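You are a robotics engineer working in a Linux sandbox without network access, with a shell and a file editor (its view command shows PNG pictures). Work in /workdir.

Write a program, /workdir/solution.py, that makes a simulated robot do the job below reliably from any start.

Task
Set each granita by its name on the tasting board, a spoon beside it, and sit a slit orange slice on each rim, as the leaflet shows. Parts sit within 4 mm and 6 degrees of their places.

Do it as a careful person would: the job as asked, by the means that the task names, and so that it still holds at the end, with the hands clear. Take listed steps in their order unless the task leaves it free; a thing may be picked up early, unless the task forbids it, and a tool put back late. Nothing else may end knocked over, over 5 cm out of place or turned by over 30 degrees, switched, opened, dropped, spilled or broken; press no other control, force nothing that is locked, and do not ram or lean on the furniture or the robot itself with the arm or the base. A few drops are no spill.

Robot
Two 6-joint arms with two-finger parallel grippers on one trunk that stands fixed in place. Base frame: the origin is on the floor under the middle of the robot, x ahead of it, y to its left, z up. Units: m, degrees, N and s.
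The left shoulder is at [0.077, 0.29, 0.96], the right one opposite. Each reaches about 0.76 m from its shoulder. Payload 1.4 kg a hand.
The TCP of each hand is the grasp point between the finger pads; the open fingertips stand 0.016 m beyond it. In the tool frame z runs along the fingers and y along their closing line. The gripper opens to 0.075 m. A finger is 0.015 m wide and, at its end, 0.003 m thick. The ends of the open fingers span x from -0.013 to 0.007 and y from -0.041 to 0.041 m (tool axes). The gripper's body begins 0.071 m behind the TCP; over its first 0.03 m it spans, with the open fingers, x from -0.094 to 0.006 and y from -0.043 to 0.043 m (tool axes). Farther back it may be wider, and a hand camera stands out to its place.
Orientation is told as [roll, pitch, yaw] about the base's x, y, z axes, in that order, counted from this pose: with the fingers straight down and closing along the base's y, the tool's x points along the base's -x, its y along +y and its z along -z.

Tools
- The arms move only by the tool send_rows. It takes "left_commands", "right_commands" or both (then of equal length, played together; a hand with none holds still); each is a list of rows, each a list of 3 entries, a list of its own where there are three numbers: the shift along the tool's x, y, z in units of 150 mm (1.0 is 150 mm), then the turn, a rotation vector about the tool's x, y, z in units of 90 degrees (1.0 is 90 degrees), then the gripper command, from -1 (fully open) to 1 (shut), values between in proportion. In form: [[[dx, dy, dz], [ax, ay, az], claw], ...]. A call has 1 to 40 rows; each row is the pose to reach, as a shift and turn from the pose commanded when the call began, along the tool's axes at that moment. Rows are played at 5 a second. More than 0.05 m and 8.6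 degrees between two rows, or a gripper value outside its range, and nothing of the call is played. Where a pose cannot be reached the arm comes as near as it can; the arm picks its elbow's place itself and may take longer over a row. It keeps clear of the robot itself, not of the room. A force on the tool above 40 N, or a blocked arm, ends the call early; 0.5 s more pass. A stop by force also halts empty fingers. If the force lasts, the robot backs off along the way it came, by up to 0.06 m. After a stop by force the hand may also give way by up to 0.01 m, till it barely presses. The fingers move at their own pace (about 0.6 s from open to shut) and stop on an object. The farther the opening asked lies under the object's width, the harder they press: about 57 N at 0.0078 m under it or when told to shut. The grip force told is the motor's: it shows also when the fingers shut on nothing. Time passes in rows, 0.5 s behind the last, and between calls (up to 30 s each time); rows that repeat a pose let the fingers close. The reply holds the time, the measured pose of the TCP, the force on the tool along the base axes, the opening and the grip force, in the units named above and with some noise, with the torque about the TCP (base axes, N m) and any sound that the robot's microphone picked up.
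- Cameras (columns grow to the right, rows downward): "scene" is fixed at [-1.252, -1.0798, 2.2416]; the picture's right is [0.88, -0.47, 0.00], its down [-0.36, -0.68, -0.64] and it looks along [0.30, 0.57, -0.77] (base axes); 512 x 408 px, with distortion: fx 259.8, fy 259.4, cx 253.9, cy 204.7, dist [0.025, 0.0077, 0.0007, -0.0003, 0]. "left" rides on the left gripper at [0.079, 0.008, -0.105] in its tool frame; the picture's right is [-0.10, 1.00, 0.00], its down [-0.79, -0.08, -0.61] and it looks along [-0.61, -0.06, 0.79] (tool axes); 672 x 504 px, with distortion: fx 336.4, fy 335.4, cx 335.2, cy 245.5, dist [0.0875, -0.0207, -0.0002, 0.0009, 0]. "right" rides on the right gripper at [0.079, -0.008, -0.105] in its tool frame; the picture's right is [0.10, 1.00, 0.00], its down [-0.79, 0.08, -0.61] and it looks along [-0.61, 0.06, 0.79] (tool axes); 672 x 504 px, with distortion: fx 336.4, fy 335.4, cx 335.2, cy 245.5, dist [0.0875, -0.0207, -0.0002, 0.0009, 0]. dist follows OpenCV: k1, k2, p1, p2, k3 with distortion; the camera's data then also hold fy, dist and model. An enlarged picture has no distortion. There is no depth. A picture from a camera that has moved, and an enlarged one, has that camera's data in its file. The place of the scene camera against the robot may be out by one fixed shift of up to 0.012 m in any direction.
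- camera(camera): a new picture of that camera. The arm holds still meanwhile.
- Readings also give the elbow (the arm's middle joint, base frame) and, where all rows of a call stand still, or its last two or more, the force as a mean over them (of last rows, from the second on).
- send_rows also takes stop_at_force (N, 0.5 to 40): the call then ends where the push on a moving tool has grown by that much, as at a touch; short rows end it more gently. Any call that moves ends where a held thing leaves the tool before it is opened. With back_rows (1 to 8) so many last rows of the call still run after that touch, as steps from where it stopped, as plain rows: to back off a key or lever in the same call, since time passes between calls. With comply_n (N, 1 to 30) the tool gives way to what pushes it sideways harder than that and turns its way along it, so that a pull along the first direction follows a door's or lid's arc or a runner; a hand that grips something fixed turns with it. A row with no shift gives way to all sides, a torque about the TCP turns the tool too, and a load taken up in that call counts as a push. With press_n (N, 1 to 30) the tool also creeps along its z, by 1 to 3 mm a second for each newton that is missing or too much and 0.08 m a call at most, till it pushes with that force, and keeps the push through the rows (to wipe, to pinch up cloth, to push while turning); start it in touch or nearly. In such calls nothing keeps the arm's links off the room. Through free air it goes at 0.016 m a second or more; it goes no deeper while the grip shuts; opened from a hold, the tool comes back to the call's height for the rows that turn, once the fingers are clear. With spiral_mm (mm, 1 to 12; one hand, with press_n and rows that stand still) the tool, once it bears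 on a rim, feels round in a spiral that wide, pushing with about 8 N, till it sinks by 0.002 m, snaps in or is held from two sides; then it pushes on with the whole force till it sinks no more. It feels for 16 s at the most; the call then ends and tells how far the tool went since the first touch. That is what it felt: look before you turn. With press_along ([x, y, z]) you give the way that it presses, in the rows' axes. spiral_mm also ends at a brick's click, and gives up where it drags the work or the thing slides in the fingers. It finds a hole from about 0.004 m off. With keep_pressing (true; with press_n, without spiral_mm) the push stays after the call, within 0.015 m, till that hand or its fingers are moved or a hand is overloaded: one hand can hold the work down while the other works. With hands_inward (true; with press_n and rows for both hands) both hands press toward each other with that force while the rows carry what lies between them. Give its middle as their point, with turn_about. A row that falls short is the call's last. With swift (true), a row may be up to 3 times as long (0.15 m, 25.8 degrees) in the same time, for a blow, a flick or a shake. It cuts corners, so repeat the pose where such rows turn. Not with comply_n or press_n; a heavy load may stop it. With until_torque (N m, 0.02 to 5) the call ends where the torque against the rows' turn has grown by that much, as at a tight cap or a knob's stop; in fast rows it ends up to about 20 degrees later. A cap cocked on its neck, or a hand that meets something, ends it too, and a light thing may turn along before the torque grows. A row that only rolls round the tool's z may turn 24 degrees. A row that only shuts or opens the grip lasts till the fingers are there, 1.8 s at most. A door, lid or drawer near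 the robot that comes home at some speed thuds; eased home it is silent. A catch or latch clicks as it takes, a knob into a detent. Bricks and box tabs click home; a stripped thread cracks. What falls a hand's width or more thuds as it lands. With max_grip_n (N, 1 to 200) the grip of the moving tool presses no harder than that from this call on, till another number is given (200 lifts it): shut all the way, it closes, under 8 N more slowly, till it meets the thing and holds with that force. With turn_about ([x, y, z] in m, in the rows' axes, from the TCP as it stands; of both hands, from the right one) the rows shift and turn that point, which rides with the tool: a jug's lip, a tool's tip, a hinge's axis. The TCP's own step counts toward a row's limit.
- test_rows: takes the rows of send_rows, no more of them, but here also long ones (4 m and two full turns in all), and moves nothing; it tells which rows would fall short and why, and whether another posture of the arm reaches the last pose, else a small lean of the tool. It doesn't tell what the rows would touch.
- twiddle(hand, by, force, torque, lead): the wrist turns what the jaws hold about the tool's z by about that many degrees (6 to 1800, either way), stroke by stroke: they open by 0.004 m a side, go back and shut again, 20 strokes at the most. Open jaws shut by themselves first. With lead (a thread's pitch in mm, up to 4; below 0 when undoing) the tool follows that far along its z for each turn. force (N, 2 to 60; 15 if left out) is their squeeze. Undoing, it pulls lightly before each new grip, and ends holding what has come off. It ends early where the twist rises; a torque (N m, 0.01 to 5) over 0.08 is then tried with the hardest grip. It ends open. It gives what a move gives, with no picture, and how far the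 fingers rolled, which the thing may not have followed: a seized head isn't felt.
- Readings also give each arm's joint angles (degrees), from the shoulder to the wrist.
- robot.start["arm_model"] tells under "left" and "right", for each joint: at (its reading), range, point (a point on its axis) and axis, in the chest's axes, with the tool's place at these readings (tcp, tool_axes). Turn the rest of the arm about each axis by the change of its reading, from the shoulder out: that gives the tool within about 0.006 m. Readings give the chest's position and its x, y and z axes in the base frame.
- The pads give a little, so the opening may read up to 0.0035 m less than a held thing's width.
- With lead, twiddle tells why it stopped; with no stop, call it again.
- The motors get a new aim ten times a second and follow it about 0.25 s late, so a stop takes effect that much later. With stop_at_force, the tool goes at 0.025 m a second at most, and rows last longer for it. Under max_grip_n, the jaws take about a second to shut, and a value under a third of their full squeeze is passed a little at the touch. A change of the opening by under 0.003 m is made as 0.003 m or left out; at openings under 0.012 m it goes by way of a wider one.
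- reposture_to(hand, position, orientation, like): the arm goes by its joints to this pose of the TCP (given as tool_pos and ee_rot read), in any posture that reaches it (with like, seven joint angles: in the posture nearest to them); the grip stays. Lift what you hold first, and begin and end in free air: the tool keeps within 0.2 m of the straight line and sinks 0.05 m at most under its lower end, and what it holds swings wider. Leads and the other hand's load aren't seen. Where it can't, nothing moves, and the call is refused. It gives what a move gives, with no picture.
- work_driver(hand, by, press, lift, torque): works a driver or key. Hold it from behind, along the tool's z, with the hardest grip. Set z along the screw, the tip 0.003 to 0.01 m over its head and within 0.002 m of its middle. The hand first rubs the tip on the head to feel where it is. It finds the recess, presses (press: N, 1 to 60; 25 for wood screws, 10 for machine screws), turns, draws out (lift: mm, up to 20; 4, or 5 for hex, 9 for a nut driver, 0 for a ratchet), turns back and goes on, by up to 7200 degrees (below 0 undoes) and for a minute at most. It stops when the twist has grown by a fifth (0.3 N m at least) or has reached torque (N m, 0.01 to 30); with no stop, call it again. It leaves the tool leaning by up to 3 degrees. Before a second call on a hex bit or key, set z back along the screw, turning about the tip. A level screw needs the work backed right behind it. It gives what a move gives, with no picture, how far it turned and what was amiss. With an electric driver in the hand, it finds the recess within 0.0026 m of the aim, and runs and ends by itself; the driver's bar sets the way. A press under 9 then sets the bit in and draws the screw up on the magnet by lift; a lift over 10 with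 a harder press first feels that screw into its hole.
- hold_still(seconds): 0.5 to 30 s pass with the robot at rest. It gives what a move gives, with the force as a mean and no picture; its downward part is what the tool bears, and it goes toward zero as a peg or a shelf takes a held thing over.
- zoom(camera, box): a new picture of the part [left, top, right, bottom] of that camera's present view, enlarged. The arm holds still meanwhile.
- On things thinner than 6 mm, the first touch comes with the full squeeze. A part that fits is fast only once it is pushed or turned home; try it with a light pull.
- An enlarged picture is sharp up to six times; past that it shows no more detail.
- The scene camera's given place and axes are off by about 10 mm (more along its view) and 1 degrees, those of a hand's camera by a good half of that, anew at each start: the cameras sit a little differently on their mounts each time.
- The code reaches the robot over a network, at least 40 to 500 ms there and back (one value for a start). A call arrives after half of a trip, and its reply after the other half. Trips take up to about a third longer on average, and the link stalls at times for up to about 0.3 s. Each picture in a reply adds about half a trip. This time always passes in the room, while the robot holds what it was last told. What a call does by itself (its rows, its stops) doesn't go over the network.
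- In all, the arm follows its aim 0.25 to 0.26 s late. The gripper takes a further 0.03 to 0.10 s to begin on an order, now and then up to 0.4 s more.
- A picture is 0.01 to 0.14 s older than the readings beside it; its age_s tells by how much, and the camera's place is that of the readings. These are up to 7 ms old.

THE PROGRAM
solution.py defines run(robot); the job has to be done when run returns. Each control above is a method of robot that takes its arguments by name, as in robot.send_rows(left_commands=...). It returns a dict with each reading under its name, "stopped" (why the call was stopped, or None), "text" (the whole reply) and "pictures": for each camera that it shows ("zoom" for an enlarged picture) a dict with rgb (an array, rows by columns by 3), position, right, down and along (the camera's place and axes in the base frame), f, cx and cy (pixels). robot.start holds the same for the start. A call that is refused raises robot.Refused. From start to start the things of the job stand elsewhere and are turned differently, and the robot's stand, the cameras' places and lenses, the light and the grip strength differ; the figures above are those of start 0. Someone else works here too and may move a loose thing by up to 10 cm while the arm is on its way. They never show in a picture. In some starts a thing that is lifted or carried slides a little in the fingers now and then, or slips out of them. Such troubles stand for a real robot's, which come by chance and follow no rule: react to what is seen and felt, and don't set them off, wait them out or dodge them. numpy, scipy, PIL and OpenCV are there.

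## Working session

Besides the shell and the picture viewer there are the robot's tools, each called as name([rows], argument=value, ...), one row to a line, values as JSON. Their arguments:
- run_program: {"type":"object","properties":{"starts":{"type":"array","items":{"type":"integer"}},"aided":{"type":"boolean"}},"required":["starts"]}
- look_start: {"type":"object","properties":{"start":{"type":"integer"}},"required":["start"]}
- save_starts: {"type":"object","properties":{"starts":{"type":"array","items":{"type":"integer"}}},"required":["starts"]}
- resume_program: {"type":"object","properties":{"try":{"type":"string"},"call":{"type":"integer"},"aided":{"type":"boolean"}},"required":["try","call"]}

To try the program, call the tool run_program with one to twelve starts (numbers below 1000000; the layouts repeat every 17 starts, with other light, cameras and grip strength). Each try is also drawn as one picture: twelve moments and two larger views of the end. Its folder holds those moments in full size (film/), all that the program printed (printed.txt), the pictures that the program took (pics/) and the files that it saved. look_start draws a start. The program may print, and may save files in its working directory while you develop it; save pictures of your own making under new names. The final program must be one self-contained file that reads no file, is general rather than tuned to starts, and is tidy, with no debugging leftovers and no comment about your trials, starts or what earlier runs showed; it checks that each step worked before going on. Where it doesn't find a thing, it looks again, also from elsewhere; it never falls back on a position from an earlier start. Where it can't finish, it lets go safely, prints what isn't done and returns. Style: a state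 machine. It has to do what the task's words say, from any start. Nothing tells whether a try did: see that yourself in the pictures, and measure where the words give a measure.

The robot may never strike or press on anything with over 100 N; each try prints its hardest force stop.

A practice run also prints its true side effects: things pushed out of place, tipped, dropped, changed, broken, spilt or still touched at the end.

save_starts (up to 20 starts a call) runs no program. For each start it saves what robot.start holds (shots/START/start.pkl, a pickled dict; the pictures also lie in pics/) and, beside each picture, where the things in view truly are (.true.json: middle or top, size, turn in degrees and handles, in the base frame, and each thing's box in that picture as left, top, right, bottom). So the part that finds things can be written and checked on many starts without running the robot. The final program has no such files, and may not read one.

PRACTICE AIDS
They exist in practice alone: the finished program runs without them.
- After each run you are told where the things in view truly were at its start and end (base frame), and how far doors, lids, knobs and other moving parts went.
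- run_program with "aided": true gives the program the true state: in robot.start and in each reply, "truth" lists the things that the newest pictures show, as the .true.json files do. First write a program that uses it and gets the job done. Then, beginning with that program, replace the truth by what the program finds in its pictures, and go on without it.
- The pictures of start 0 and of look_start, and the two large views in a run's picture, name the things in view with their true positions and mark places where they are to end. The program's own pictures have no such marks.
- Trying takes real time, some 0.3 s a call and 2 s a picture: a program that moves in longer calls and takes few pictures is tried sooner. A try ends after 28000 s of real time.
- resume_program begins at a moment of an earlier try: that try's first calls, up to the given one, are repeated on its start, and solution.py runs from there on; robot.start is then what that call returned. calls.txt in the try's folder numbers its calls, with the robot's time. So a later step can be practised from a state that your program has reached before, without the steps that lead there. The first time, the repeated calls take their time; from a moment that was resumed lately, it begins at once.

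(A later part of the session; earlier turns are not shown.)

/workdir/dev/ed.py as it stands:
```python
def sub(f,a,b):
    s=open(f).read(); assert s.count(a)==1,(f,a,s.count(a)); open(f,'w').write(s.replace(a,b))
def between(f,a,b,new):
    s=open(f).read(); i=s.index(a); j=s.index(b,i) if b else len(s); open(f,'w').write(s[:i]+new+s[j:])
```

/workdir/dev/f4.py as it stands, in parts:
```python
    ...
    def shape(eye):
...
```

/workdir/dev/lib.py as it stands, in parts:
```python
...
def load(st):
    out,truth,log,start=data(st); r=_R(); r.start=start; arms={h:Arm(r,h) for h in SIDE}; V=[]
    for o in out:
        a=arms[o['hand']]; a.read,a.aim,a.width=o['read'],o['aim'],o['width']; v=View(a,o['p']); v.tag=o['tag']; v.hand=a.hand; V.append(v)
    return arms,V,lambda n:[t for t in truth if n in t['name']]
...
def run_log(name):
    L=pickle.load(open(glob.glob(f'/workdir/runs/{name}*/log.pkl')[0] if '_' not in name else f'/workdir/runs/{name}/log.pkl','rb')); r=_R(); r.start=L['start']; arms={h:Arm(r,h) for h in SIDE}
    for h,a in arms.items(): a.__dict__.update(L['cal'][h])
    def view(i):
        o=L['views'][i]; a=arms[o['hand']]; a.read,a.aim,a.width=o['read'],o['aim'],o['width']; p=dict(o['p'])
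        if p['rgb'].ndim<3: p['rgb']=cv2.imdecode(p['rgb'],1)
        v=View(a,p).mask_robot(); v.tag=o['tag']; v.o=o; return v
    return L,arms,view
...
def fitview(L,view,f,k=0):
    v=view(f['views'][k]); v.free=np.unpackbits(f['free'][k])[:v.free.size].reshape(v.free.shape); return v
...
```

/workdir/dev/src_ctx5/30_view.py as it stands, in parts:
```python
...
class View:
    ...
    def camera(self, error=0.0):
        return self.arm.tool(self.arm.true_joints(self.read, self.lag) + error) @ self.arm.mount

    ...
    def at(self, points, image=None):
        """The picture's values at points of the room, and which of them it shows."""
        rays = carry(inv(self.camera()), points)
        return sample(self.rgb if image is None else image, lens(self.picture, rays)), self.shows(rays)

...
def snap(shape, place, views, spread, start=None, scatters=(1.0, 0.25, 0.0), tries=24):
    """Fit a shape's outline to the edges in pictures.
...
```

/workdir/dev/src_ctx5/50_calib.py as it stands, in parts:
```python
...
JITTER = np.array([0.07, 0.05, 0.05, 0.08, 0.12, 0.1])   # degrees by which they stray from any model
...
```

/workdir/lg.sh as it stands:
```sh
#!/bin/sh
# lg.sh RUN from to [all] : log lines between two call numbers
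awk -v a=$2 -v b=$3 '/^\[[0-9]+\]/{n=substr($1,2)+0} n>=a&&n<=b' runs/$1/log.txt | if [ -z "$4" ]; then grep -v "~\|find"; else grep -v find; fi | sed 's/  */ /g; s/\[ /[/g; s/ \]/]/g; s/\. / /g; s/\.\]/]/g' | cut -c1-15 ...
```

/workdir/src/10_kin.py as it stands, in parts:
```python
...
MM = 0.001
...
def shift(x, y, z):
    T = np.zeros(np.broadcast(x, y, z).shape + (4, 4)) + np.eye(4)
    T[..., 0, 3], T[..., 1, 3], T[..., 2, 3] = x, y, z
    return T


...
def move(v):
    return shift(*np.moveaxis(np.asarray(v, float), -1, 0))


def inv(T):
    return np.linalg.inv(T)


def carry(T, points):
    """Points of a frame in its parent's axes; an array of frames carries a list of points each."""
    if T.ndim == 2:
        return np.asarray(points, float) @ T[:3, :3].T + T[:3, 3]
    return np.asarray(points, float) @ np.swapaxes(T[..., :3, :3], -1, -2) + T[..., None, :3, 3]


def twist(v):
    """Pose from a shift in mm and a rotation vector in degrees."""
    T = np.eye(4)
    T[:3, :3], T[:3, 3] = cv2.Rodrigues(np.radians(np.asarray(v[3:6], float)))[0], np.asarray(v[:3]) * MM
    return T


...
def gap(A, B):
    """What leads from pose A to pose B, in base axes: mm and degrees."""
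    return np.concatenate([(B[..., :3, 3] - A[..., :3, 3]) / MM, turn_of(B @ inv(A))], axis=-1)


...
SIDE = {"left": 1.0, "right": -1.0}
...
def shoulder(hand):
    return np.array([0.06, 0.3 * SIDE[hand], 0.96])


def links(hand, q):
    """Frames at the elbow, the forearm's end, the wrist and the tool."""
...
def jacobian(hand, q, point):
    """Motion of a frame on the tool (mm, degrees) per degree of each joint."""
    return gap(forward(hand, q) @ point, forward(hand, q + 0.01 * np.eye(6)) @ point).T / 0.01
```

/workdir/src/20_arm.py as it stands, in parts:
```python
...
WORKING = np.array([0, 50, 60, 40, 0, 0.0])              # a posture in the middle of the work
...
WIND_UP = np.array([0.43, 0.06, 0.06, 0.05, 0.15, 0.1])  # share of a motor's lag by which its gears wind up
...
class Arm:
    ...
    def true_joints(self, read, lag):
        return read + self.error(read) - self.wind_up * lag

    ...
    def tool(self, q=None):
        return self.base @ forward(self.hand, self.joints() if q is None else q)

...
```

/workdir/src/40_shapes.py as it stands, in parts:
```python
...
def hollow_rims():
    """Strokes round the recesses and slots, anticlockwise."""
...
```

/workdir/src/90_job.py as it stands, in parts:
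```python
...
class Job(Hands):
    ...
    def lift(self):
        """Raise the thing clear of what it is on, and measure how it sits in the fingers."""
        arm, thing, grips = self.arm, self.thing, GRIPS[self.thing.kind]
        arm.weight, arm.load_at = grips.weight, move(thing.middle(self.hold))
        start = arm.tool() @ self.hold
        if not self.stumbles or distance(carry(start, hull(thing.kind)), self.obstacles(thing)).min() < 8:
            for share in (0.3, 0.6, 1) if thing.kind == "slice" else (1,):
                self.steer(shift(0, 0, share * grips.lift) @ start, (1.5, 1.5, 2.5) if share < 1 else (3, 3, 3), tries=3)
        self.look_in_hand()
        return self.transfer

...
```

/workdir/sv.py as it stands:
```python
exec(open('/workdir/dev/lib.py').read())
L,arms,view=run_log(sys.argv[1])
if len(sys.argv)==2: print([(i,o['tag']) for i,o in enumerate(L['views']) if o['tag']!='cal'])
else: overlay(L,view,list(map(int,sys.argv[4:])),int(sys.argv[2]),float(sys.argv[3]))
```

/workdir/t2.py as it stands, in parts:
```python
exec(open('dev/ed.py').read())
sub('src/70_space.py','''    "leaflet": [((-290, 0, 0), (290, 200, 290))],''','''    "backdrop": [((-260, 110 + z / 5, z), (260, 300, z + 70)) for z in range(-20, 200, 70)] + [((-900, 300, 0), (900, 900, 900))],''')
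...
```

View /workdir/m.png

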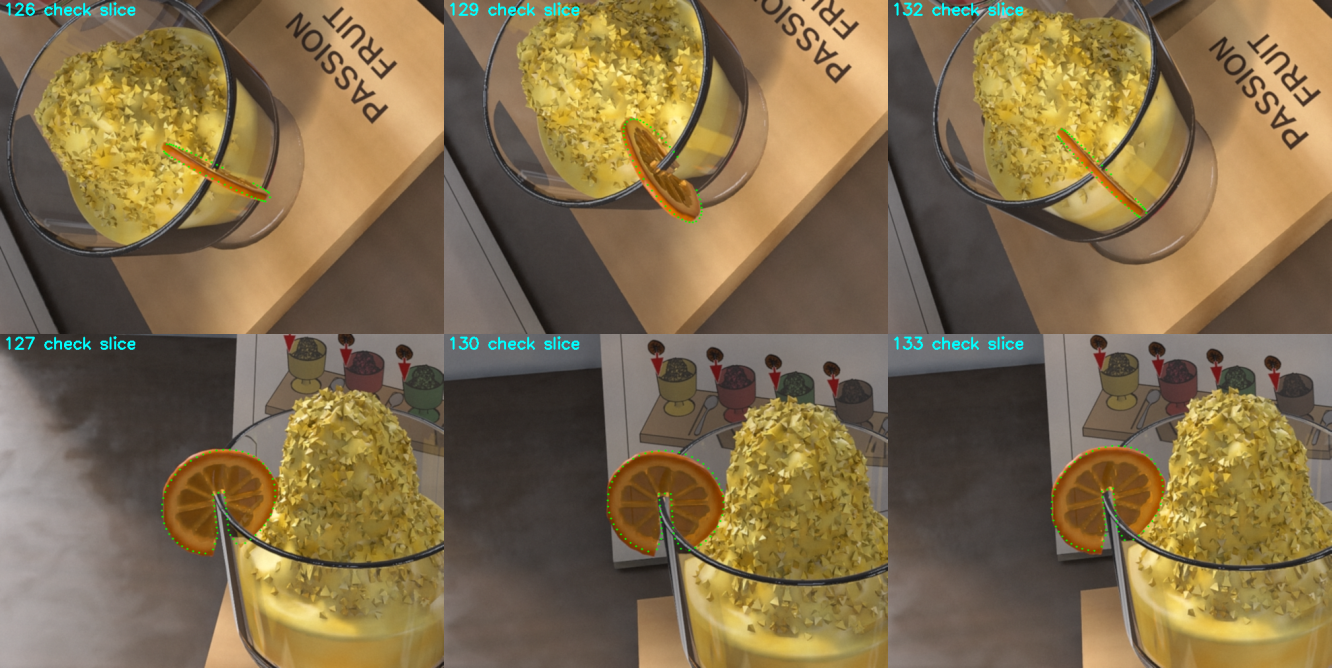

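```bash
cd /workdir && python3 sv.py 016_start34 3 .6 188 189 190 191 208 209; ./lg.sh 016_start34 1005 1037 all | head -16; python3 - <<'E'
import pickle
L=pickle.load(open('runs/016_start34/log.pkl','rb'))
for i in range(186,222):
    t=L['views'][i]['truth'].values()
    o=[(x['centre'],x['yaw'],x['tilt']) for x in t if 'passion' in x['name'] or 'slit' in x['name'] and x['centre'][0]>.6 and x['centre'][1]>.1]
    if i==186 or o!=p: print(i,o)
    p=o
E
```

```text
[1005] check slice
 inspect slice [186, 187] m0.65 s1.00 [1.1 -0 0.1 1.5 3.8 2.3] [-230.9 4.6 79] yaw25.8 tilt91.4 roll2.3 | true [-230 2 79] y18 t90
 ==> the passion fruit slice not done
[1010] turn slice
 ~ grasp [-3 -0.1 -7.7] > [0.5 0.3 1.5] [-0.4 0.1 -0.1] 1
 grasp glass [188] m0.66 s0.56 [1.2 -0.2 0.6 -0.1 0.2 -0] [-197.3 19.2 49.6] yaw64.0 tilt0.2 | true [-197 17 49] y-31 t0
 ~ grasp [-1.6 -0.6 -3.7] > [0.4 0.8 1.5] [0 -0 -0] 1
 ~ grasp [-0.1 0.2 -0.2] > [-0.1 0.2 -0.2] [-0.1 -0.1 -0.1] 0
 grip w3.7 f12.6
 ~ _ [1.6 0.3 0.1] > [1.2 2.2 0.1] [-0.1 0 0.1] 4
 ~ let_go [-0.6 -1.3 -4.7] > [-0.9 -0.6 -3.7] [0.4 0.2 -0] 2
[1030] check slice
 inspect slice [189, 190] m0.22 s1.00 [-0.8 2.9 -5 3.1 2.5 0.6] [-235.7 23.6 81.9] yaw4.3 tilt94.2 roll3.0 | true [-233 22 80] y-24 t90
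 inspect slice [189, 190, 191] m0.14 s1.00 [-1 0.2 -2 9.6 1.5 -0] [-235.7 20.8 79.2] yaw3.4 tilt100.8 roll2.4 | true [-233 22 80] y-24 t90
!!! Setback('a slice is not where it was expected')
 ==> the passion fruit slice not done
186 [([0.652, 0.124, 0.883], -127.0, 89), ([0.654, 0.089, 0.817], -121.0, 0), ([0.639, 0.122, 0.847], -72.0, 90)]
189 [([0.652, 0.124, 0.883], -127.0, 89), ([0.639, 0.122, 0.847], -72.0, 90), ([0.659, 0.125, 0.848], -114.0, 90), ([0.655, 0.092, 0.817], -148.0, 0), ([0.673, 0.123, 0.847], -125.0, 91)]
```

View /workdir/m.png

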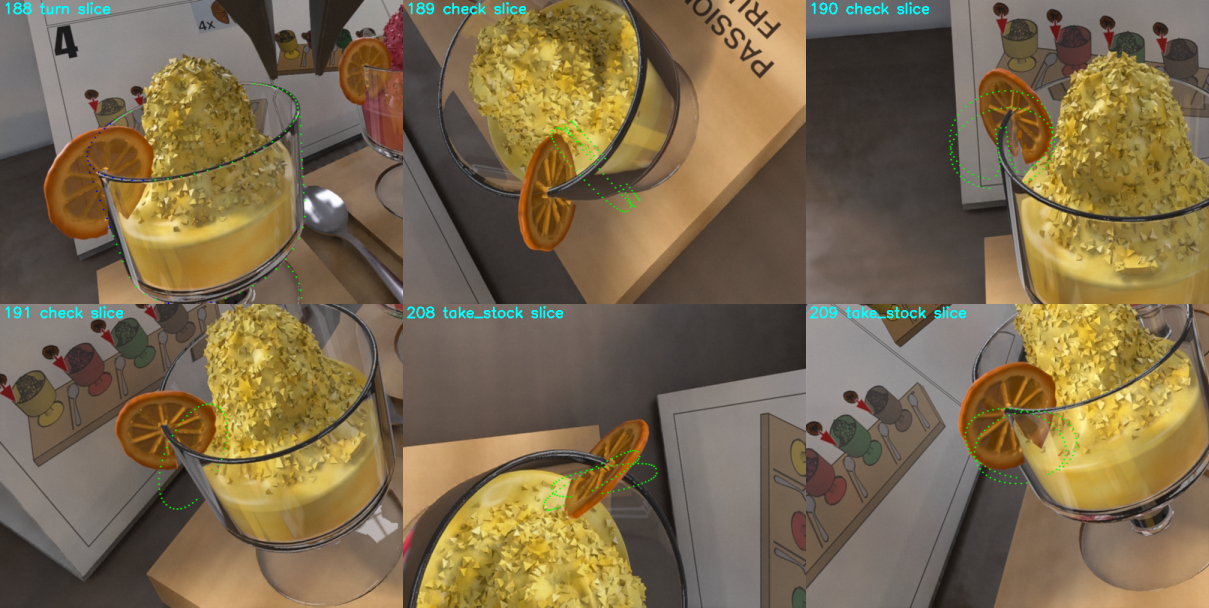

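```bash
cd /workdir && ./lg.sh 016_start44 137 310 all | grep -v "~ grasp\|~ lift\|~ let_go\|^\[\|grasp spoon\|==>" | sed 's/look_in_hand/hand/'; echo; ./lg.sh 016_start44 878 925 all | grep -v "~ grasp\|~ let_go"
```

```text
 grip w4.3 f24.9
 hand spoon [48] m0.83 s0.40 [-0.9 0.5 -0.3 1.8 0 -0.5] [176.9 -188.3 21.8] yaw80.5 tilt1.1 | true [176 -186 21] y80 t2
 ~ put [-2.4 0.4 -5.8] > [1.2 0 1.1] [0.5 0.4 -0] 2
 hand spoon [49] m0.85 s0.29 [-1.6 0 -0.4 0.4 -0.3 0] [-25.8 -0.3 16.3] yaw90.0 tilt0.9 | true [-26 2 16] y90 t0
 put board [49] m0.74 s0.44 [-0.2 0.7 -0.2 0 0 0] 
 ~ lay [1.6 0.1 1.2] > [0.7 -0.1 -0.5] [-0.3 0.1 -0.2] 1
 inspect spoon [50, 51] m0.86 s1.00 [3.6 -1.2 -0.1 -1 -0.7 -0.2] [-24.9 3.5 1.3] yaw89.8 tilt1.2 | true [-25 4 0] y90 t2
 inspect spoon [52, 53] m0.85 s1.00 [-0.6 -0.2 0.6 0.1 -0.2 0.1] [-24.7 2.9 1.8] yaw89.9 tilt1.3 | true [-25 4 0] y90 t2
 grip w3.9 f24.8
 hand spoon [55] m0.91 s0.44 [-0 0.7 -0.6 1 0 -0.1] [-26.3 3.2 20.9] yaw89.9 tilt0.8 | true [-26 4 20] y90 t1
 ~ put [1 -0.5 2.4] > [1.2 0.6 1.8] [-0.1 -0.2 0.1] 1
 hand spoon [56] m0.88 s0.35 [-0.2 -0 -0.3 0.6 0.1 -0] [-26.4 0.8 17.2] yaw90.1 tilt0.5 | true [-26 2 17] y90 t1
 put board [56] m0.75 s0.43 [-0.7 0.1 -0.1 0 0 0] 
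 ~ lay [2.1 -2.4 5.2] > [0.7 0.4 0.6] [0 -0.4 0.3] 1
 inspect spoon [57, 58] m0.87 s1.00 [0.1 -1.5 0.3 -1 -0.8 -0.9] [-24.6 0.1 1.7] yaw89.2 tilt1.2 | true [-25 0 0] y89 t2
 inspect spoon [59, 60] m0.85 s1.00 [-1.6 -0.1 0.9 -0.3 0.8 0.3] [67 -185.9 -10.4] yaw38.4 tilt4.8 | true [67 -185 -10] y38 t5
 grip w5.1 f24.5
 hand spoon [62] m0.87 s0.48 [-1.3 0.2 -0.8 -2 -0.1 -0.4] [68.5 -189.4 8.8] yaw37.8 tilt4.5 | true [68 -186 6] y38 t5
 ~ put [-0.7 -0.6 -1.9] > [-0.7 -0.6 -1.9] [-0.5 0.3 -0.2] 0
 hand spoon [63] m0.79 s0.27 [0.9 -0 0 0.1 -0.3 0.1] [90.5 0.3 13.7] yaw89.9 tilt0.4 | true [92 -2 11] y90 t0
 put board [63] m0.79 s0.57 [-1.7 2.7 2 0.4 0.2 0.1] 
 ~ lay [2.1 0.2 2.1] > [0.2 0.3 0.8] [0.1 0.3 0.3] 3
 inspect spoon [64, 65] m0.70 s1.00 [4.1 5.1 2.2 0.2 -1.1 0.7] [84.9 4 3.6] yaw90.7 tilt1.2 | true [88 3 0] y90 t2
 inspect spoon [66, 67] m0.84 s1.00 [1.4 -1 -1.6 0.1 -0.1 -0.2] [85.9 5.4 2] yaw90.5 tilt1.3 | true [88 3 0] y90 t2
 grip w4.3 f24.2
 hand spoon [69] m0.84 s0.39 [-0.8 0.1 -0.4 -1.1 0.1 0.4] [85.6 3.2 23.3] yaw91.2 tilt1.1 | true [88 1 19] y91 t1
 ~ put [-5.5 -3 -8.1] > [-0.3 -1.4 0.8] [-0.2 0.2 -0.2] 1
 hand spoon [70] m0.82 s0.29 [-2.6 0.1 0.4 2.3 0.3 -0.1] [91.3 -2.5 16.6] yaw89.8 tilt2.2 | true [92 -1 13] y90 t0
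 put board [70] m0.77 s0.52 [-0.1 2.1 2.1 0.4 0.1 0] 
 ~ lay [3 0.1 5.6] > [-0.9 -1.1 -3.4] [-0.2 0.2 0.1] 7
 inspect spoon [71, 72] m0.83 s1.00 [5.7 0.4 1.6 0.2 -1.3 0.5] [89.6 5.6 3] yaw90.5 tilt1.3 | true [92 3 0] y90 t2
 inspect spoon [73, 74] m0.85 s1.00 [-0.3 0.5 -1.1 0.4 0 -0.1] [89.1 5.3 1.9] yaw90.5 tilt1.4 | true [92 3 0] y90 t2
 grip w3.9 f24.6

[878] pick glass the mint glass right
 grasp glass [177] m0.59 s0.76 [1.3 -1.2 -0 0 -0.3 0] [454.5 -186.8 38.3] yaw67.7 tilt0.8 | true [452 -190 35] y140 t0
 grip w3.5 f28.4
[886] lift glass
 ~ lift [-2.6 3.1 -4.8] > [2.4 -0 2.6] [-0.2 -0.7 -0] 1
 look_in_hand glass [178] m0.59 s0.83 [5.5 -0.7 0.8 0.7 -1.6 -0] [455.4 -181.5 67.9] yaw67.8 tilt3.1 | true [457 -184 63] y131 t2
[889] transfer glass
[890] put glass
 ~ put [0.8 -0.6 -4.9] > [-0.9 0.5 -1] [0.1 -0.1 -0.4] 7
 look_in_hand glass [179] m0.53 s0.83 [2.2 -0.1 -0.6 -0.3 -0.8 0] [33.3 18.3 61.6] yaw95.6 tilt1.0 | true [37 14 55] y160 t1
 put board [179] m0.31 s0.24 [-0.2 0.9 2.4 0.1 -0.1 0.1] 
!!! Setback('the board is not where it was seen')
[899] recover glass
[899] lift glass
 look_in_hand glass [180] m0.53 s0.83 [-0.1 0 0.1 0 -0 -0] [33.3 18.1 61.7] yaw95.6 tilt1.0 | true [37 14 55] y160 t1
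[900] transfer glass
[901] put glass
 ~ put [0.1 0.8 -5.1] > [-0.5 -0.3 -1] [0.1 -0.3 -0.2] 6
 look_in_hand glass [181] m0.56 s0.83 [-0.4 -0.2 0.1 -0.1 0.2 0] [34.5 17 62.3] yaw95.8 tilt0.2 | true [36 13 56] y160 t2
 put board [181] m0.31 s0.25 [-1.2 2.6 1 0.1 -0.2 0.1] 
!!! Setback('the board is not where it was seen')
[909] recover glass
[909] lift glass
 look_in_hand glass [182] m0.55 s0.84 [0.1 0.1 -0 0.1 -0.2 0] [34.6 17 62.4] yaw95.8 tilt0.4 | true [36 13 56] y160 t2
[910] transfer glass
[911] put glass
 ~ put [-0.2 -0.5 -6.2] > [5.2 1.3 -5.5] [0.5 -0.8 -0.2] 7
 look_in_hand glass [183] m0.51 s0.81 [-1.4 -0.4 0.5 -0 0.3 0] [33.2 21.5 58.2] yaw95.9 tilt0.8 | true [35 17 53] y160 t2
 put board [183] m0.29 s0.23 [0.4 1.1 1.2 0.1 0 -0.1] 
!!! Setback('the board is not where it was seen')
[920] recover glass
[920] lift glass
 ~ lift [-4.5 -1.9 -5.5] > [-0 -0.3 2.2] [-0.2 0.3 -0.1] 3
 look_in_hand glass [184] m0.50 s0.83 [0.1 0.3 -0.3 0 0.4 0] [32.8 22.4 86.3] yaw95.8 tilt0.4 | true [38 12 80] y160 t2
[925] transfer glass
```

```bash
cd /workdir && cat > dev/res.py <<'E'
exec(open('/workdir/dev/lib.py').read())
np.set_printoptions(precision=1)
for run in sys.argv[1:]:
    L,arms,view=run_log(run); B=L['board']; out=[]
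    free={i:(f,k) for f in L['fits'] for k,i in enumerate(f['views'])}
    for i,o in enumerate(L['views']):
        v=fitview(L,view,*free[i]) if i in free else view(i)
        pl=lambda x,view:inv(view.camera(x[:6]))@B@twist([*x[6:9],0,0,0])
        f=snap(board_edges,pl,[v],[.3,.4,.4,.6,.5,.5,1,1,1],scatters=(1,.3,.1,0))
        if f.match>.6 and f.seen>.2:
            C=B@inv(pl(f.x,v)); pts=carry(B,hollow_rims()[:,0]); c=pts[v.at(pts)[1]].mean(0)
            w=([m['weight'] for m in L['moves'] if m['call']<=o['call'] and m['hand']==o['hand']]+[0])[-2:][0]
            out.append(dict(i=i,hand=o['hand'],read=v.read,lag=v.lag,C=C,fit=f,c=c,w=w,tag=o['tag'],d=(carry(v.camera()@inv(C),c)-c)/MM))
    pickle.dump([dict(o,fit=tuple(o['fit'])) for o in out],open(f'dev/res_{run}.pkl','wb'))
    for h in SIDE:
        print(run,h,{k:np.round(L['cal'][h][k],2) for k in('offset','gain','droop')})
        for name,sel in (('survey',lambda o:'survey' in o['tag']),('inspect',lambda o:o['tag'][:3] in('che','cho','tak')),('put',lambda o:o['tag'][:3]=='put' and o['w']<1),('load',lambda o:o['w']>1)):
            d=np.array([o['d'] for o in out if o['hand']==h and sel(o)])
            if len(d): print('   ',name,len(d),d.mean(0),d.std(0))
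E
python3 dev/res.py 016_start44 016_start34 > a.txt & python3 dev/res.py 016_start35 016_start37 > b.txt; wait; cat a.txt b.txt
```

```text
016_start35 left {'offset': array([-0.8,  0.6,  0.6, -2.9,  0.2, -1.1]), 'gain': array([ 0.2,  0.2, -0. , -0.3, -0.1, -0.1]), 'droop': np.float64(-0.46)}
    survey 10 [-0.  -0.  -0.1] [0.6 0.6 0.5]
    inspect 12 [-0.6  0.1  0.1] [1.3 1.2 0.9]
    put 1 [-0.3 -0.5  0.4] [0. 0. 0.]
016_start35 right {'offset': array([-0.5,  0.5, -0.1,  0.2, -1.6,  3.2]), 'gain': array([-0. ,  0.3,  0.2, -0. , -0.3,  0.1]), 'droop': np.float64(0.89)}
    survey 11 [0.4 0.2 0.4] [0.6 0.7 0.8]
    inspect 29 [0.9 1.2 1. ] [0.7 0.5 0.7]
    put 4 [0.5 0.2 0.2] [0.7 0.3 0.5]
    load 1 [-1.2  0.8  0.3] [0. 0. 0.]
016_start37 left {'offset': array([ 0.3,  0.3,  0.3,  1.3, -0.7,  3.5]), 'gain': array([-0.1,  0.1, -0.1, -0.2,  0.2,  0.1]), 'droop': np.float64(0.34)}
    survey 10 [-0.1 -0.7 -0.1] [0.3 1.5 0.4]
    inspect 28 [-0.8 -1.  -0.2] [0.7 0.8 0.9]
    put 1 [-0.3  1.9 -0.3] [0. 0. 0.]
    load 1 [-1.3 -0.2 -0.4] [0. 0. 0.]
016_start37 right {'offset': array([ 0.4,  0.1,  0.6, -0.2, -1.1, -2.5]), 'gain': array([ 0.1,  0.3,  0.1, -0.1, -0.2,  0.1]), 'droop': np.float64(0.11)}
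    survey 11 [-0.1 -0.1 -0.2] [0.2 0.5 0.5]
    inspect 33 [-0.   0.1  0.2] [0.7 1.1 1.2]
    put 4 [-0.1  0.3 -0.1] [0.  1.2 0.3]
    load 1 [0.7 0.9 1. ] [0. 0. 0.]Traceback (most recent call last):
  File "/workdir/dev/res.py", line 1, in <module>
    exec(open('/workdir/dev/lib.py').read())
    ~~~~^^^^^^^^^^^^^^^^^^^^^^^^^^^^^^^^^^^^
  File "<string>", line 46, in <module>
FileNotFoundError: [Errno 2] No such file or directory: '/workdir/m.png'
```

```bash
cd /workdir && python3 dev/res.py 016_start44 > a.txt & python3 dev/res.py 016_start34 > b.txt; wait; cat a.txt b.txt; python3 - <<'E'
import pickle,numpy as np
np.set_printoptions(precision=1,suppress=True)
R=pickle.load(open('dev/res_016_start44.pkl','rb'))
for o in R:
    if o['hand']=='right' and (o['i']<82 or o['i']>165): print(o['i'],o['tag'][:9],o['read'].astype(int),o['lag'][:4],o['d'],'%.2f'%o['fit'][2])
E
python3 sv.py 016_start44 3 .6 63 178 179
```

```text
016_start44 left {'offset': array([-1.2,  0.2,  0. , -1.6, -1. ,  0.8]), 'gain': array([ 0.1,  0.1, -0.1, -0.1, -0.2, -0.1]), 'droop': np.float64(0.13)}
    survey 11 [ 0.1  0.  -0.3] [0.7 0.4 0.8]
    inspect 15 [ 0.2  0.6 -0.2] [0.8 1.  0.7]
    put 3 [0.8 0.5 0.1] [0.5 0.2 0.3]
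016_start44 right {'offset': array([-1.1,  0.7, -0.1,  4.6, -2.3,  0.6]), 'gain': array([-0.5, -0.3,  0. ,  0.1, -0.1,  0.2]), 'droop': np.float64(-0.12)}
    survey 11 [-0.8 -0.1 -1. ] [1.3 0.7 1.6]
    inspect 27 [-0.4  1.2  0.2] [1.8 1.  1.8]
    put 15 [2.6 0.7 2.1] [1.2 0.7 0.8]
    load 10 [4.4 2.1 5.3] [0.9 0.5 1.3]
016_start34 left {'offset': array([-0.1,  0.4,  0.6,  0.4,  0.4, -2.2]), 'gain': array([ 0.4,  0.1, -0.2, -0.1,  0.1, -0.1]), 'droop': np.float64(0.1)}
    survey 10 [-0.2  0.3 -0. ] [0.7 1.  0.4]
    inspect 19 [0.4 0.7 0.1] [0.8 1.2 1.1]
    load 1 [ 0.5 -1.4  1.6] [0. 0. 0.]
016_start34 right {'offset': array([-0.2, -0. ,  0.4,  1.1,  0.5, -4.6]), 'gain': array([ 0.2,  0.3,  0.1,  0.1, -0.3, -0. ]), 'droop': np.float64(0.27)}
    survey 11 [0.2 0.1 0. ] [0.6 0.8 0.4]
    inspect 30 [0.3 0.2 0.6] [0.5 1.  0.6]
    put 7 [0.4 0.5 0.3] [0.5 0.9 0.3]
    load 1 [0.4 0.4 1.1] [0. 0. 0.]
3 survey  [-19  15  65  78   0   0] [ 0.4  1.2 -1.   1.3] [-3.2  0.1 -3.2] 0.83
4 survey  [10 14 67 78  0  0] [ 0.3 -1.  -0.3  0.7] [-2.8 -0.3 -3.3] 0.77
5 survey  [35 15 65 77  0  0] [ 0.5  0.9 -0.7 -1.1] [-2.  -1.9 -3.8] 0.78
15 survey  [ 25  33  60  54   1 -29] [ 0.2  1.7 -1.2 -0.9] [-1.2  0.6 -1. ] 0.88
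16 survey  [ 22  41  69  34 -13 -18] [-0.2  1.7  1.1 -1.4] [ 0.5 -1.2 -0.2] 0.89
17 survey  [ 27  24 100  14 -18 -20] [ 0.5 -1.8  1.2 -1.4] [ 0.1 -0.5  0.6] 0.82
18 survey  [25 43 66 33  2  3] [-0.4  1.7 -1.   1.2] [-0.2 -0.  -0.6] 0.89
19 survey  [34 47 56 39 -2 -3] [ 0.4  1.8 -1.2  1.3] [ 0.3  0.4 -0.2] 0.88
20 survey  [ 32  53  45  53 -15   5] [-0.4  1.8 -1.1  1.3] [0.6 0.4 0.6] 0.90
21 survey  [ 39  47  56  61 -19  79] [ 0.4 -1.8  0.4  1. ] [-0.   0.7  0.4] 0.88
22 survey  [ 10  48  52  62  18 -83] [-0.5  1.4 -0.7  0.4] [-0.4  0.2 -0. ] 0.89
24 take_stoc [ 12  46  52  52   8 -90] [ 0.3 -1.8 -0.8 -1.4] [0.1 1.9 2.3] 0.89
25 take_stoc [  42   45   55   50    2 -103] [ 0.3 -1.8  0.4 -0.9] [-0.3  1.3  0.9] 0.90
26 take_stoc [ 28  39  58  64   7 -85] [-0.6 -1.8  1.2  1. ] [-0.5  0.4  0.6] 0.89
27 take_stoc [ 16  32  67  69  -3 -45] [-0.5 -1.8  0.5  1.3] [-1.7 -0.5 -0.8] 0.89
28 take_stoc [ -8  35  61  68   0 -21] [-0.5  1.5 -0.9 -0.7] [-2.1  0.  -1.2] 0.87
61 pick spoo [ 42  58  65  52 -43 -96] [-0.2 -1.8  0.4 -1.3] [-0.  -3.1  1. ] 0.77
62 lift spoo [ 42  58  64  54 -43 -96] [ 0.2 -1.8 -1.1  1.1] [ 0.  -3.3  1.5] 0.76
63 put spoon [ 22  67  48  18 -11 -18] [ 0.3  1.2  1.2 -1.4] [3.1 1.7 1.9] 0.79
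66 choose sp [27 56 56 34 -4 80] [-0.2  1.3 -0.3 -1.4] [1.2 1.1 1.4] 0.88
70 put spoon [ 22  65  55   8 -14 -17] [-0.2  0.9 -1.2 -0.7] [2.4 0.1 2. ] 0.77
73 choose sp [27 55 57 32 -4 80] [ 0.3  1.8 -1.2  1.4] [0.9 2.  1.1] 0.90
77 put spoon [ 22  65  57   6 -14 -17] [-0.2  1.8 -0.1 -1.4] [2.2 0.  1.3] 0.77
80 choose sp [28 55 58 32 -4 79] [ 0.3  1.8  0.2 -0.7] [1.3 2.7 0.7] 0.91
172 put spoon [10 60 64  7 -3 -9] [-0.3  0.9 -0.3 -1.4] [-0.   0.1  1.7] 0.82
179 put glass [ 22  65  43  13  -9 -13] [ 0.2 -1.8  0.5 -1.4] [4.3 3.2 6.1] 0.78
181 put glass [ 22  65  42  14  -8 -13] [-0.2 -1.8 -1.  -1.4] [4.5 1.7 5.6] 0.76
182 lift glas [ 22  65  42  14  -8 -13] [-0.2 -1.8 -1.  -1.4] [4.6 1.9 5.7] 0.64
183 put glass [ 21  67  40  14  -8 -13] [-0.2 -0.6  1.  -0.6] [6.  2.3 4.4] 0.76
184 lift glas [ 21  68  31  22  -8 -14] [-0.2 -0.1 -0.1 -1.4] [6.1 1.9 8.9] 0.60
192 put glass [ 22  65  42  14  -8 -13] [-0.3 -1.8 -0.2  0. ] [4.  2.9 4.6] 0.76
194 put glass [ 22  64  44  14  -7 -14] [-0.2 -1.5 -1.2 -0.1] [3.1 1.9 4.3] 0.79
195 lift glas [ 22  64  44  14  -7 -14] [-0.2 -1.5 -1.2 -0.2] [3.3 2.2 4.4] 0.62
196 put glass [ 21  63  46  11  -7 -13] [-0.2 -1.8  0.4 -1.4] [4.  1.5 4.7] 0.78
197 lift glas [ 21  63  46  11  -7 -13] [-0.2 -1.8  0.4 -1.4] [4.1 1.6 4.7] 0.64
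205 take_stoc [-1 36 62 57  6 51] [ 0.3  1.8 -1.2  1.4] [-3.2  0.4 -0.7] 0.87
207 take_stoc [ 12  45  57  41   6 -88] [ 0.2  1.8  0.1 -0.8] [-0.8  2.6  0.8] 0.88
208 take_stoc [ 40  48  48  54   9 -89] [ 0.3  1.8 -1.2  1.4] [-0.5  2.1 -0. ] 0.89
209 take_stoc [ 32  43  47  71   0 -67] [-0.6 -1.8  0.3  1.3] [-0.7  0.8  1. ] 0.88
210 take_stoc [ 26  18  88  53  -4 -25] [-0.6 -1.8  0.6 -1.1] [-2.1 -0.4 -2.2] 0.80
211 take_stoc [-3 15 92 50  3  3] [-0.4 -1.8  0.5 -0.9] [-3.5  1.1 -2.5] 0.78
212 take_stoc [-9 46 48 62 -2 66] [-0.6  1.8 -1.2  1.4] [-3.8 -0.6 -3.4] 0.61
236 choose gl [ 24  54  49  27  -8 -38] [-0.4 -1.8  0.3 -1.1] [2.5 1.9 3.5] 0.67
```

View /workdir/m.png

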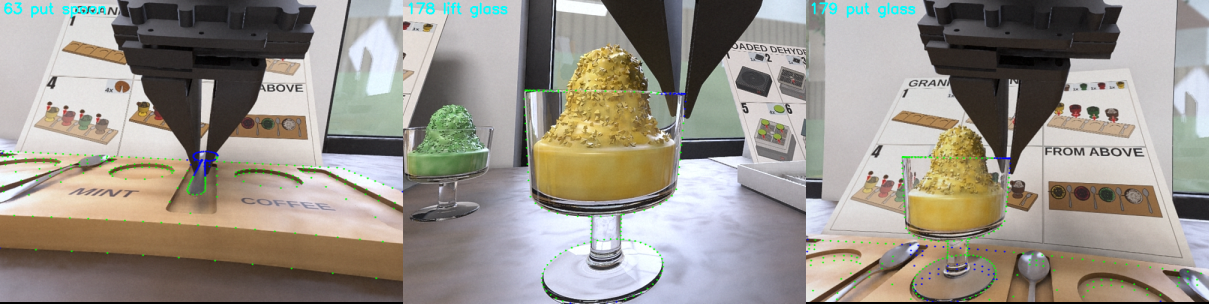

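```bash
cd /workdir && sed -i '/os.remove/d' dev/lib.py && cat > dev/hyp.py <<'E'
exec(open('/workdir/dev/lib.py').read())
def torques(h,q):
    # gravity torque (N m) of approximate link masses, and of 1 N at the tool
    def U(q):
        e,n,w,t=links(h,q); z=lambda T:T[...,2,3]
        return np.array([9.8*(1.3*z(e)/2+0.9*(z(e)+z(n))/2+.45*z(n)+.4*z(w)+.9*(t@shift(-.04,0,-.1))[...,2,3]),z(t)])
    return -(U(q+.01*np.eye(6))-U(q)[:,None])/np.radians(.01)
G={}
D=[]
for f in sorted(glob.glob('dev/res_*.pkl')):
    run=f[8:-4]; R=pickle.load(open(f,'rb')); L,arms,view=run_log(run)
    for h,a in arms.items():
        X=collections.defaultdict(list);Y=[];N=[];JJ=[];O=[o for o in R if o['hand']==h and o['fit'][2]>.68][:60]
        for o in O:
            q=a.true_joints(o['read'],o['lag']); C=a.tool(q)@a.mount; J=jacobian(h,q,a.mount); Y.append(gap(C,o['C']))
            M=np.c_[J,np.r_[-L['board'][:3,:3],np.zeros((3,3))]]; N.append(M@o['fit'][1]@M.T); JJ.append(J)
            tq=torques(h,q); tot=tq[0]+o['w']*tq[1]; ang=np.radians(q-WORKING)
            for j in range(6):
                for n,v in (('off',1),('sin',np.sin(ang[j])),('cos',np.cos(ang[j])-1),('wind',o['lag'][j])): X[f'{n}{j+1}'].append(J[:,[j]]*v)
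                if 0<j<5: X[f'el{j+1}'].append(J[:,[j]]*tot[j]); X[f'ld{j+1}'].append(J[:,[j]]*o['w']*tq[1][j])
            X['bl5'].append(J[:,[4]]*np.tanh(tot[4]/.1))
            E=np.eye(6)*.01; S=move(shoulder(h))
            Jm=np.array([gap(C,a.tool(q)@twist(e)@a.mount) for e in E]).T*100; Jb=np.array([gap(C,S@twist(e)@inv(S)@C) for e in E]).T*100
            X['mt'].append(Jm[:,:3]);X['mr'].append(Jm[:,3:]);X['bt'].append(Jb[:,:3]);X['br'].append(Jb[:,3:])
        # undo the calibration's gain/droop so that hyperparameters tell the whole
        X={k:np.vstack(v) for k,v in X.items()}; y=np.concatenate(Y)
        for j in range(6): y=y+X[f'sin{j+1}'][:,0]*a.gain[j]+X[f'off{j+1}'][:,0]*a.offset[j]-X[f'wind{j+1}'][:,0]*(a.wind_up[j]-WIND_UP[j])
        y=y+np.concatenate([J[:,3]*a.droop*np.sin(np.radians(o['read'][1:4].sum())) for J,o in zip(JJ,O)])
        D.append((run[-2:]+h[0],X,y,linalg.block_diag(*N),linalg.block_diag(*[J@np.diag(JITTER**2)@J.T for J in JJ]),O))
pickle.dump(D,open('dev/hyp.pkl','wb'))
keys=list(D[0][1]); sz=[D[0][1][k].shape[1] for k in keys]
sig=np.array([3 if k[:2] in('of','bt') else .1 if k[:2] in('wi','br') else .5 for k in keys])
for it in range(40):
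    acc=0; W=[];chi=[]
    for name,X,y,N,Jt,O in D:
        A=np.hstack([X[k] for k in keys]); P=np.linalg.inv(2*N+Jt+np.diag(np.tile([.2,.2,.2,.02,.02,.02],len(O)))**2); cov=np.linalg.inv(A.T@P@A+np.diag(np.repeat(sig,sz)**-2.)); w=cov@A.T@P@y
        acc=acc+np.add.reduceat(w**2+np.diag(cov),np.r_[0,np.cumsum(sz)[:-1]])/sz; W.append(w); r=y-A@w; chi.append(np.sqrt(r@P@r/len(r)))
    sig=np.sqrt(acc/len(D))
print([d[0] for d in D],np.array(chi)); W=np.array(W)
for k,s,i,n in zip(keys,sig,np.r_[0,np.cumsum(sz)],sz):
    if s>.04 and k[:3]!='off':
        for j in range(n): print(k,'%.2f'%s,W[:,i+j])
E
python3 dev/hyp.py
```

```text
['34l', '34r', '35l', '35r', '37l', '37r', '44l', '44r'] [0.4  0.39 0.4  0.47 0.44 0.35 0.48 0.81]
sin1 0.11 [ 0.04  0.    0.04 -0.01 -0.02 -0.01 -0.04 -0.26]
cos1 0.04 [ 0.01 -0.    0.01 -0.   -0.   -0.01  0.    0.01]
sin2 0.18 [ 0.01  0.12  0.1   0.02  0.04  0.12  0.06 -0.31]
cos2 0.10 [0.01 0.03 0.01 0.01 0.02 0.03 0.02 0.04]
sin3 0.22 [-0.12  0.02 -0.01 -0.08 -0.03  0.   -0.04 -0.54]
cos3 0.19 [ 0.   -0.01 -0.03  0.01  0.08 -0.01 -0.08 -0.27]
ld3 0.05 [ 0.   -0.01  0.   -0.02 -0.02 -0.01  0.    0.01]
sin4 0.06 [-0.01  0.03 -0.02 -0.01  0.    0.   -0.04 -0.05]
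cos4 0.09 [ 0.03  0.03  0.01  0.03  0.02  0.03 -0.    0.04]
el4 0.34 [0.32 0.24 0.08 0.52 0.36 0.22 0.24 0.42]
ld4 0.19 [ 0.   -0.02 -0.   -0.06 -0.06 -0.02  0.    0.07]
sin5 0.15 [-0.02 -0.03 -0.01 -0.06 -0.11 -0.04 -0.06 -0.06]
cos5 0.32 [-0.07 -0.13  0.   -0.13  0.17 -0.02  0.01 -0.26]
el5 0.60 [0.22 0.57 0.47 0.41 0.19 0.69 0.59 0.62]
ld5 0.47 [ 0.   -0.   -0.    0.01  0.   -0.    0.    0.01]
mt 0.20 [-0.02 -0.06 -0.22  0.15  0.24 -0.06 -0.07  0.23]
mt 0.20 [-0.09  0.18 -0.08 -0.03 -0.    0.13 -0.03  0.17]
mt 0.20 [-0.12 -0.01 -0.04 -0.    0.15 -0.06  0.   -0.21]
bt 0.43 [-0.31 -0.33 -0.15  0.23  0.48 -0.11 -0.44 -0.62]
bt 0.43 [ 0.28 -0.04  0.24 -0.11  0.3  -0.16 -0.45 -0.01]
bt 0.43 [ 0.05 -0.34 -0.01 -0.02 -0.48 -0.2   0.02  0.05]
br 0.28 [-0.11  0.12 -0.14  0.01 -0.31  0.06 -0.22  0.36]
br 0.28 [-0.22 -0.16 -0.14 -0.05 -0.41 -0.48 -0.21 -0.56]
br 0.28 [-0.04 -0.03 -0.13 -0.08  0.03  0.05 -0.16 -0.19]
```

```bash
cd /workdir && python3 - <<'E'
exec(open('dev/ed.py').read())
sub('dev/hyp.py',"        # undo","""            for nm,F in zip('enw',links(h,q)):
                Jl=np.array([gap(C,F@twist(e)@inv(F)@C) for e in E]).T*100
                for j in (0,1,2,3,5): X[f'{nm}_{j}'].append(Jl[:,[j]])
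        # undo""")
sub('dev/hyp.py',"3 if k[:2] in('of','bt')","3 if k[:2] in('of','bt','mt') or k[1:] in('_0','_1','_2')")
open('dev/hyp.py','a').write('''
for o,x in zip(O,r.reshape(-1,6)): print(o['i'],o['read'].astype(int),x,np.sqrt(np.diag(N))[:6]*0 if 0 else '') if o['i']<75 else 0
''')
sub('dev/hyp.py',"if s>.04 and","if s>.04 and np.abs(W[:,i:i+n]).max()>.2 and")
E
python3 dev/hyp.py
```

```text
['34l', '34r', '35l', '35r', '37l', '37r', '44l', '44r'] [0.4  0.38 0.42 0.47 0.42 0.36 0.47 0.77]
el4 0.31 [0.26 0.22 0.08 0.53 0.33 0.21 0.25 0.32]
el5 0.67 [0.24 0.65 0.53 0.48 0.26 0.81 0.67 0.73]
bt 0.66 [-0.33 -0.31 -0.03  0.36  0.98  0.03 -0.26  1.42]
bt 0.66 [ 0.31 -0.06  0.27 -0.16  0.21 -0.23 -0.8   0.67]
bt 0.66 [ 0.34 -0.44  0.04 -0.02 -0.78 -0.29  0.19  0.49]
br 0.29 [-0.11  0.13 -0.12  0.01 -0.31  0.06 -0.24  0.35]
br 0.29 [-0.21 -0.17 -0.11 -0.04 -0.42 -0.51 -0.21 -0.56]
br 0.29 [-0.04 -0.03 -0.13 -0.07  0.03  0.05 -0.15 -0.19]
e_0 1.84 [-0.17 -0.92 -0.85 -0.34  0.52 -1.28  0.49  3.91]
e_2 1.34 [-0.62 -0.19 -0.28 -0.09 -0.49 -0.28 -0.48 -3.44]
n_0 0.31 [ 0.08  0.17 -0.02  0.04 -0.03  0.12 -0.03 -0.36]
w_3 0.76 [ 0.15  0.19  0.13 -0.69 -0.25 -0.44 -0.32 -1.05]
3 [-19  15  65  78   0   0] [ 0.67  2.43  1.   -0.01  0.1  -0.  ] 
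4 [10 14 67 78  0  0] [-0.44  1.01  0.42  0.02  0.02 -0.06] 
5 [35 15 65 77  0  0] [-0.03  0.04  0.36  0.02  0.04  0.09] 
15 [ 25  33  60  54   1 -29] [ 0.82  0.12 -0.13 -0.02  0.   -0.02] 
16 [ 22  41  69  34 -13 -18] [-0.24  1.22 -0.08 -0.03 -0.14  0.08] 
17 [ 27  24 100  14 -18 -20] [-1.14 -0.15 -0.98 -0.02 -0.17  0.04] 
18 [25 43 66 33  2  3] [ 0.55  0.74  0.33  0.01 -0.07 -0.  ] 
19 [34 47 56 39 -2 -3] [ 0.59  0.48  0.25 -0.05 -0.04  0.05] 
20 [ 32  53  45  53 -15   5] [ 0.61  0.54 -0.17 -0.07  0.02 -0.03] 
21 [ 39  47  56  61 -19  79] [ 0.94 -0.42  0.75 -0.05  0.15  0.05] 
22 [ 10  48  52  62  18 -83] [ 0.64  0.21  0.4   0.13  0.16 -0.  ] 
24 [ 12  46  52  52   8 -90] [ 0.99  0.11 -0.84 -0.05  0.05 -0.11] 
25 [  42   45   55   50    2 -103] [ 0.67 -0.44  0.01 -0.04 -0.    0.01] 
26 [ 28  39  58  64   7 -85] [ 0.62 -0.47  0.3   0.03  0.12 -0.01] 
27 [ 16  32  67  69  -3 -45] [-0.2   0.59 -0.14  0.   -0.05 -0.07] 
28 [ -8  35  61  68   0 -21] [ 0.64  1.68  0.44 -0.05  0.07 -0.06] 
61 [ 42  58  65  52 -43 -96] [-0.88  1.23  0.82  0.02  0.04  0.15] 
62 [ 42  58  64  54 -43 -96] [-0.69  1.66  0.74  0.21  0.01  0.04] 
63 [ 22  67  48  18 -11 -18] [-0.42 -0.01  0.66 -0.04  0.03 -0.09] 
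66 [27 56 56 34 -4 80] [ 0.46  0.01 -0.15  0.01  0.04 -0.01] 
70 [ 22  65  55   8 -14 -17] [-0.1   0.76  0.14  0.01 -0.    0.06] 
73 [27 55 57 32 -4 80] [ 0.43 -0.68 -0.19 -0.04  0.05 -0.06] 
```

```bash
cd /workdir && python3 - <<'E'
exec(open('dev/ed.py').read())
sub('dev/hyp.py',"        D.append(","""        b=gap(np.eye(4),inv(S)@a.base@S); y=y+X['bt']@b[:3]+X['br']@b[3:]; print(run,h,b,a.wind_up)
        Bp=L['board']; X['bd']=np.vstack([np.array([gap(o['C'],Bp@twist(e)@inv(Bp)@o['C']) for e in E[[0,1,5]]]).T*100*[1,1,.3] for o in O])
        D.append(""")
between('dev/hyp.py',"for o,x in zip(O,r","","")
E
python3 dev/hyp.py; python3 -c "
import pickle
for s in (34,35,37,44):
    S=pickle.load(open(f'runs/016_start{s}/log.pkl','rb'))['start']; print(S['chest position'],S['chest axes'])"
```

```text
016_start34 left [-0.55  1.42  0.49  0.18 -0.56  0.  ] [0.41 0.06 0.06 0.05 0.15 0.1 ]
016_start34 right [ 0.58 -1.35 -0.37 -0.26 -0.14  0.  ] [0.4  0.06 0.06 0.05 0.12 0.1 ]
016_start35 left [-2.   -2.65  2.26  0.49 -0.99  0.  ] [0.45 0.06 0.06 0.05 0.12 0.1 ]
016_start35 right [ 2.04  2.7  -0.46  0.15 -0.31  0.  ] [0.46 0.06 0.06 0.05 0.11 0.1 ]
016_start37 left [ 1.1   0.93 -2.13  0.47 -0.61  0.  ] [0.36 0.06 0.06 0.05 0.15 0.1 ]
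016_start37 right [-1.2  -0.92  0.03 -0.11 -0.41  0.  ] [0.44 0.06 0.06 0.05 0.15 0.1 ]
016_start44 left [-4.64 -0.27 -0.1   0.33 -0.29  0.  ] [0.36 0.06 0.06 0.05 0.13 0.1 ]
016_start44 right [ 4.63  0.46 -1.25 -0.23 -0.39  0.  ] [0.43 0.06 0.06 0.05 0.15 0.1 ]
['34l', '34r', '35l', '35r', '37l', '37r', '44l', '44r'] [0.39 0.38 0.41 0.47 0.4  0.35 0.46 0.76]
el4 0.31 [0.25 0.23 0.09 0.53 0.34 0.21 0.23 0.29]
el5 0.71 [0.25 0.67 0.54 0.49 0.34 0.86 0.74 0.82]
mt 0.19 [-0.05 -0.11 -0.22  0.15  0.16 -0.08 -0.06  0.17]
mt 0.19 [-0.07  0.17 -0.09 -0.03  0.06  0.14 -0.02  0.14]
mt 0.19 [-0.06 -0.04 -0.03 -0.01  0.01 -0.08  0.02 -0.06]
bt 2.44 [-1.3   0.   -1.82  2.44  2.62 -1.16 -4.59  6.91]
bt 2.44 [ 1.71 -1.3  -1.76  2.28  0.91 -1.09 -1.24  1.54]
bt 2.44 [ 1.53 -1.12  2.02 -0.41 -3.74 -0.52  0.42 -0.37]
br 0.59 [ 0.06 -0.12  0.35  0.15  0.11 -0.04  0.07  0.14]
br 0.59 [-0.78 -0.33 -1.12 -0.34 -1.1  -0.95 -0.52 -0.98]
br 0.59 [-0.17 -0.13 -0.56 -0.28  0.16  0.21 -0.68 -0.78]
e_0 1.59 [-0.01 -0.73 -0.51 -0.36  0.36 -1.3   0.28  3.15]
e_2 1.55 [-0.78 -0.09 -0.14 -0.09 -0.67 -0.27 -0.7  -3.93]
n_0 0.48 [ 0.23  0.26 -0.01  0.06 -0.18  0.15 -0.09 -0.75]
w_3 0.60 [ 0.1   0.1   0.11 -0.44 -0.14 -0.28 -0.21 -0.66]
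[0.0, 0.0001, 0.96] [[1.0, 0.0, 0.0], [0.0, 1.0, 0.0], [0.0, 0.0, 1.0]]
[0.0, 0.0001, 0.9599] [[1.0, -0.0002, 0.0], [0.0002, 1.0, 0.0], [0.0, 0.0, 1.0]]
[0.0001, -0.0001, 0.96] [[1.0, 0.0, 0.0], [0.0, 1.0, 0.0], [0.0, 0.0, 1.0]]
[0.0001, 0.0001, 0.96] [[1.0, 0.0004, 0.0], [-0.0004, 1.0, 0.0], [0.0, 0.0, 1.0]]
```

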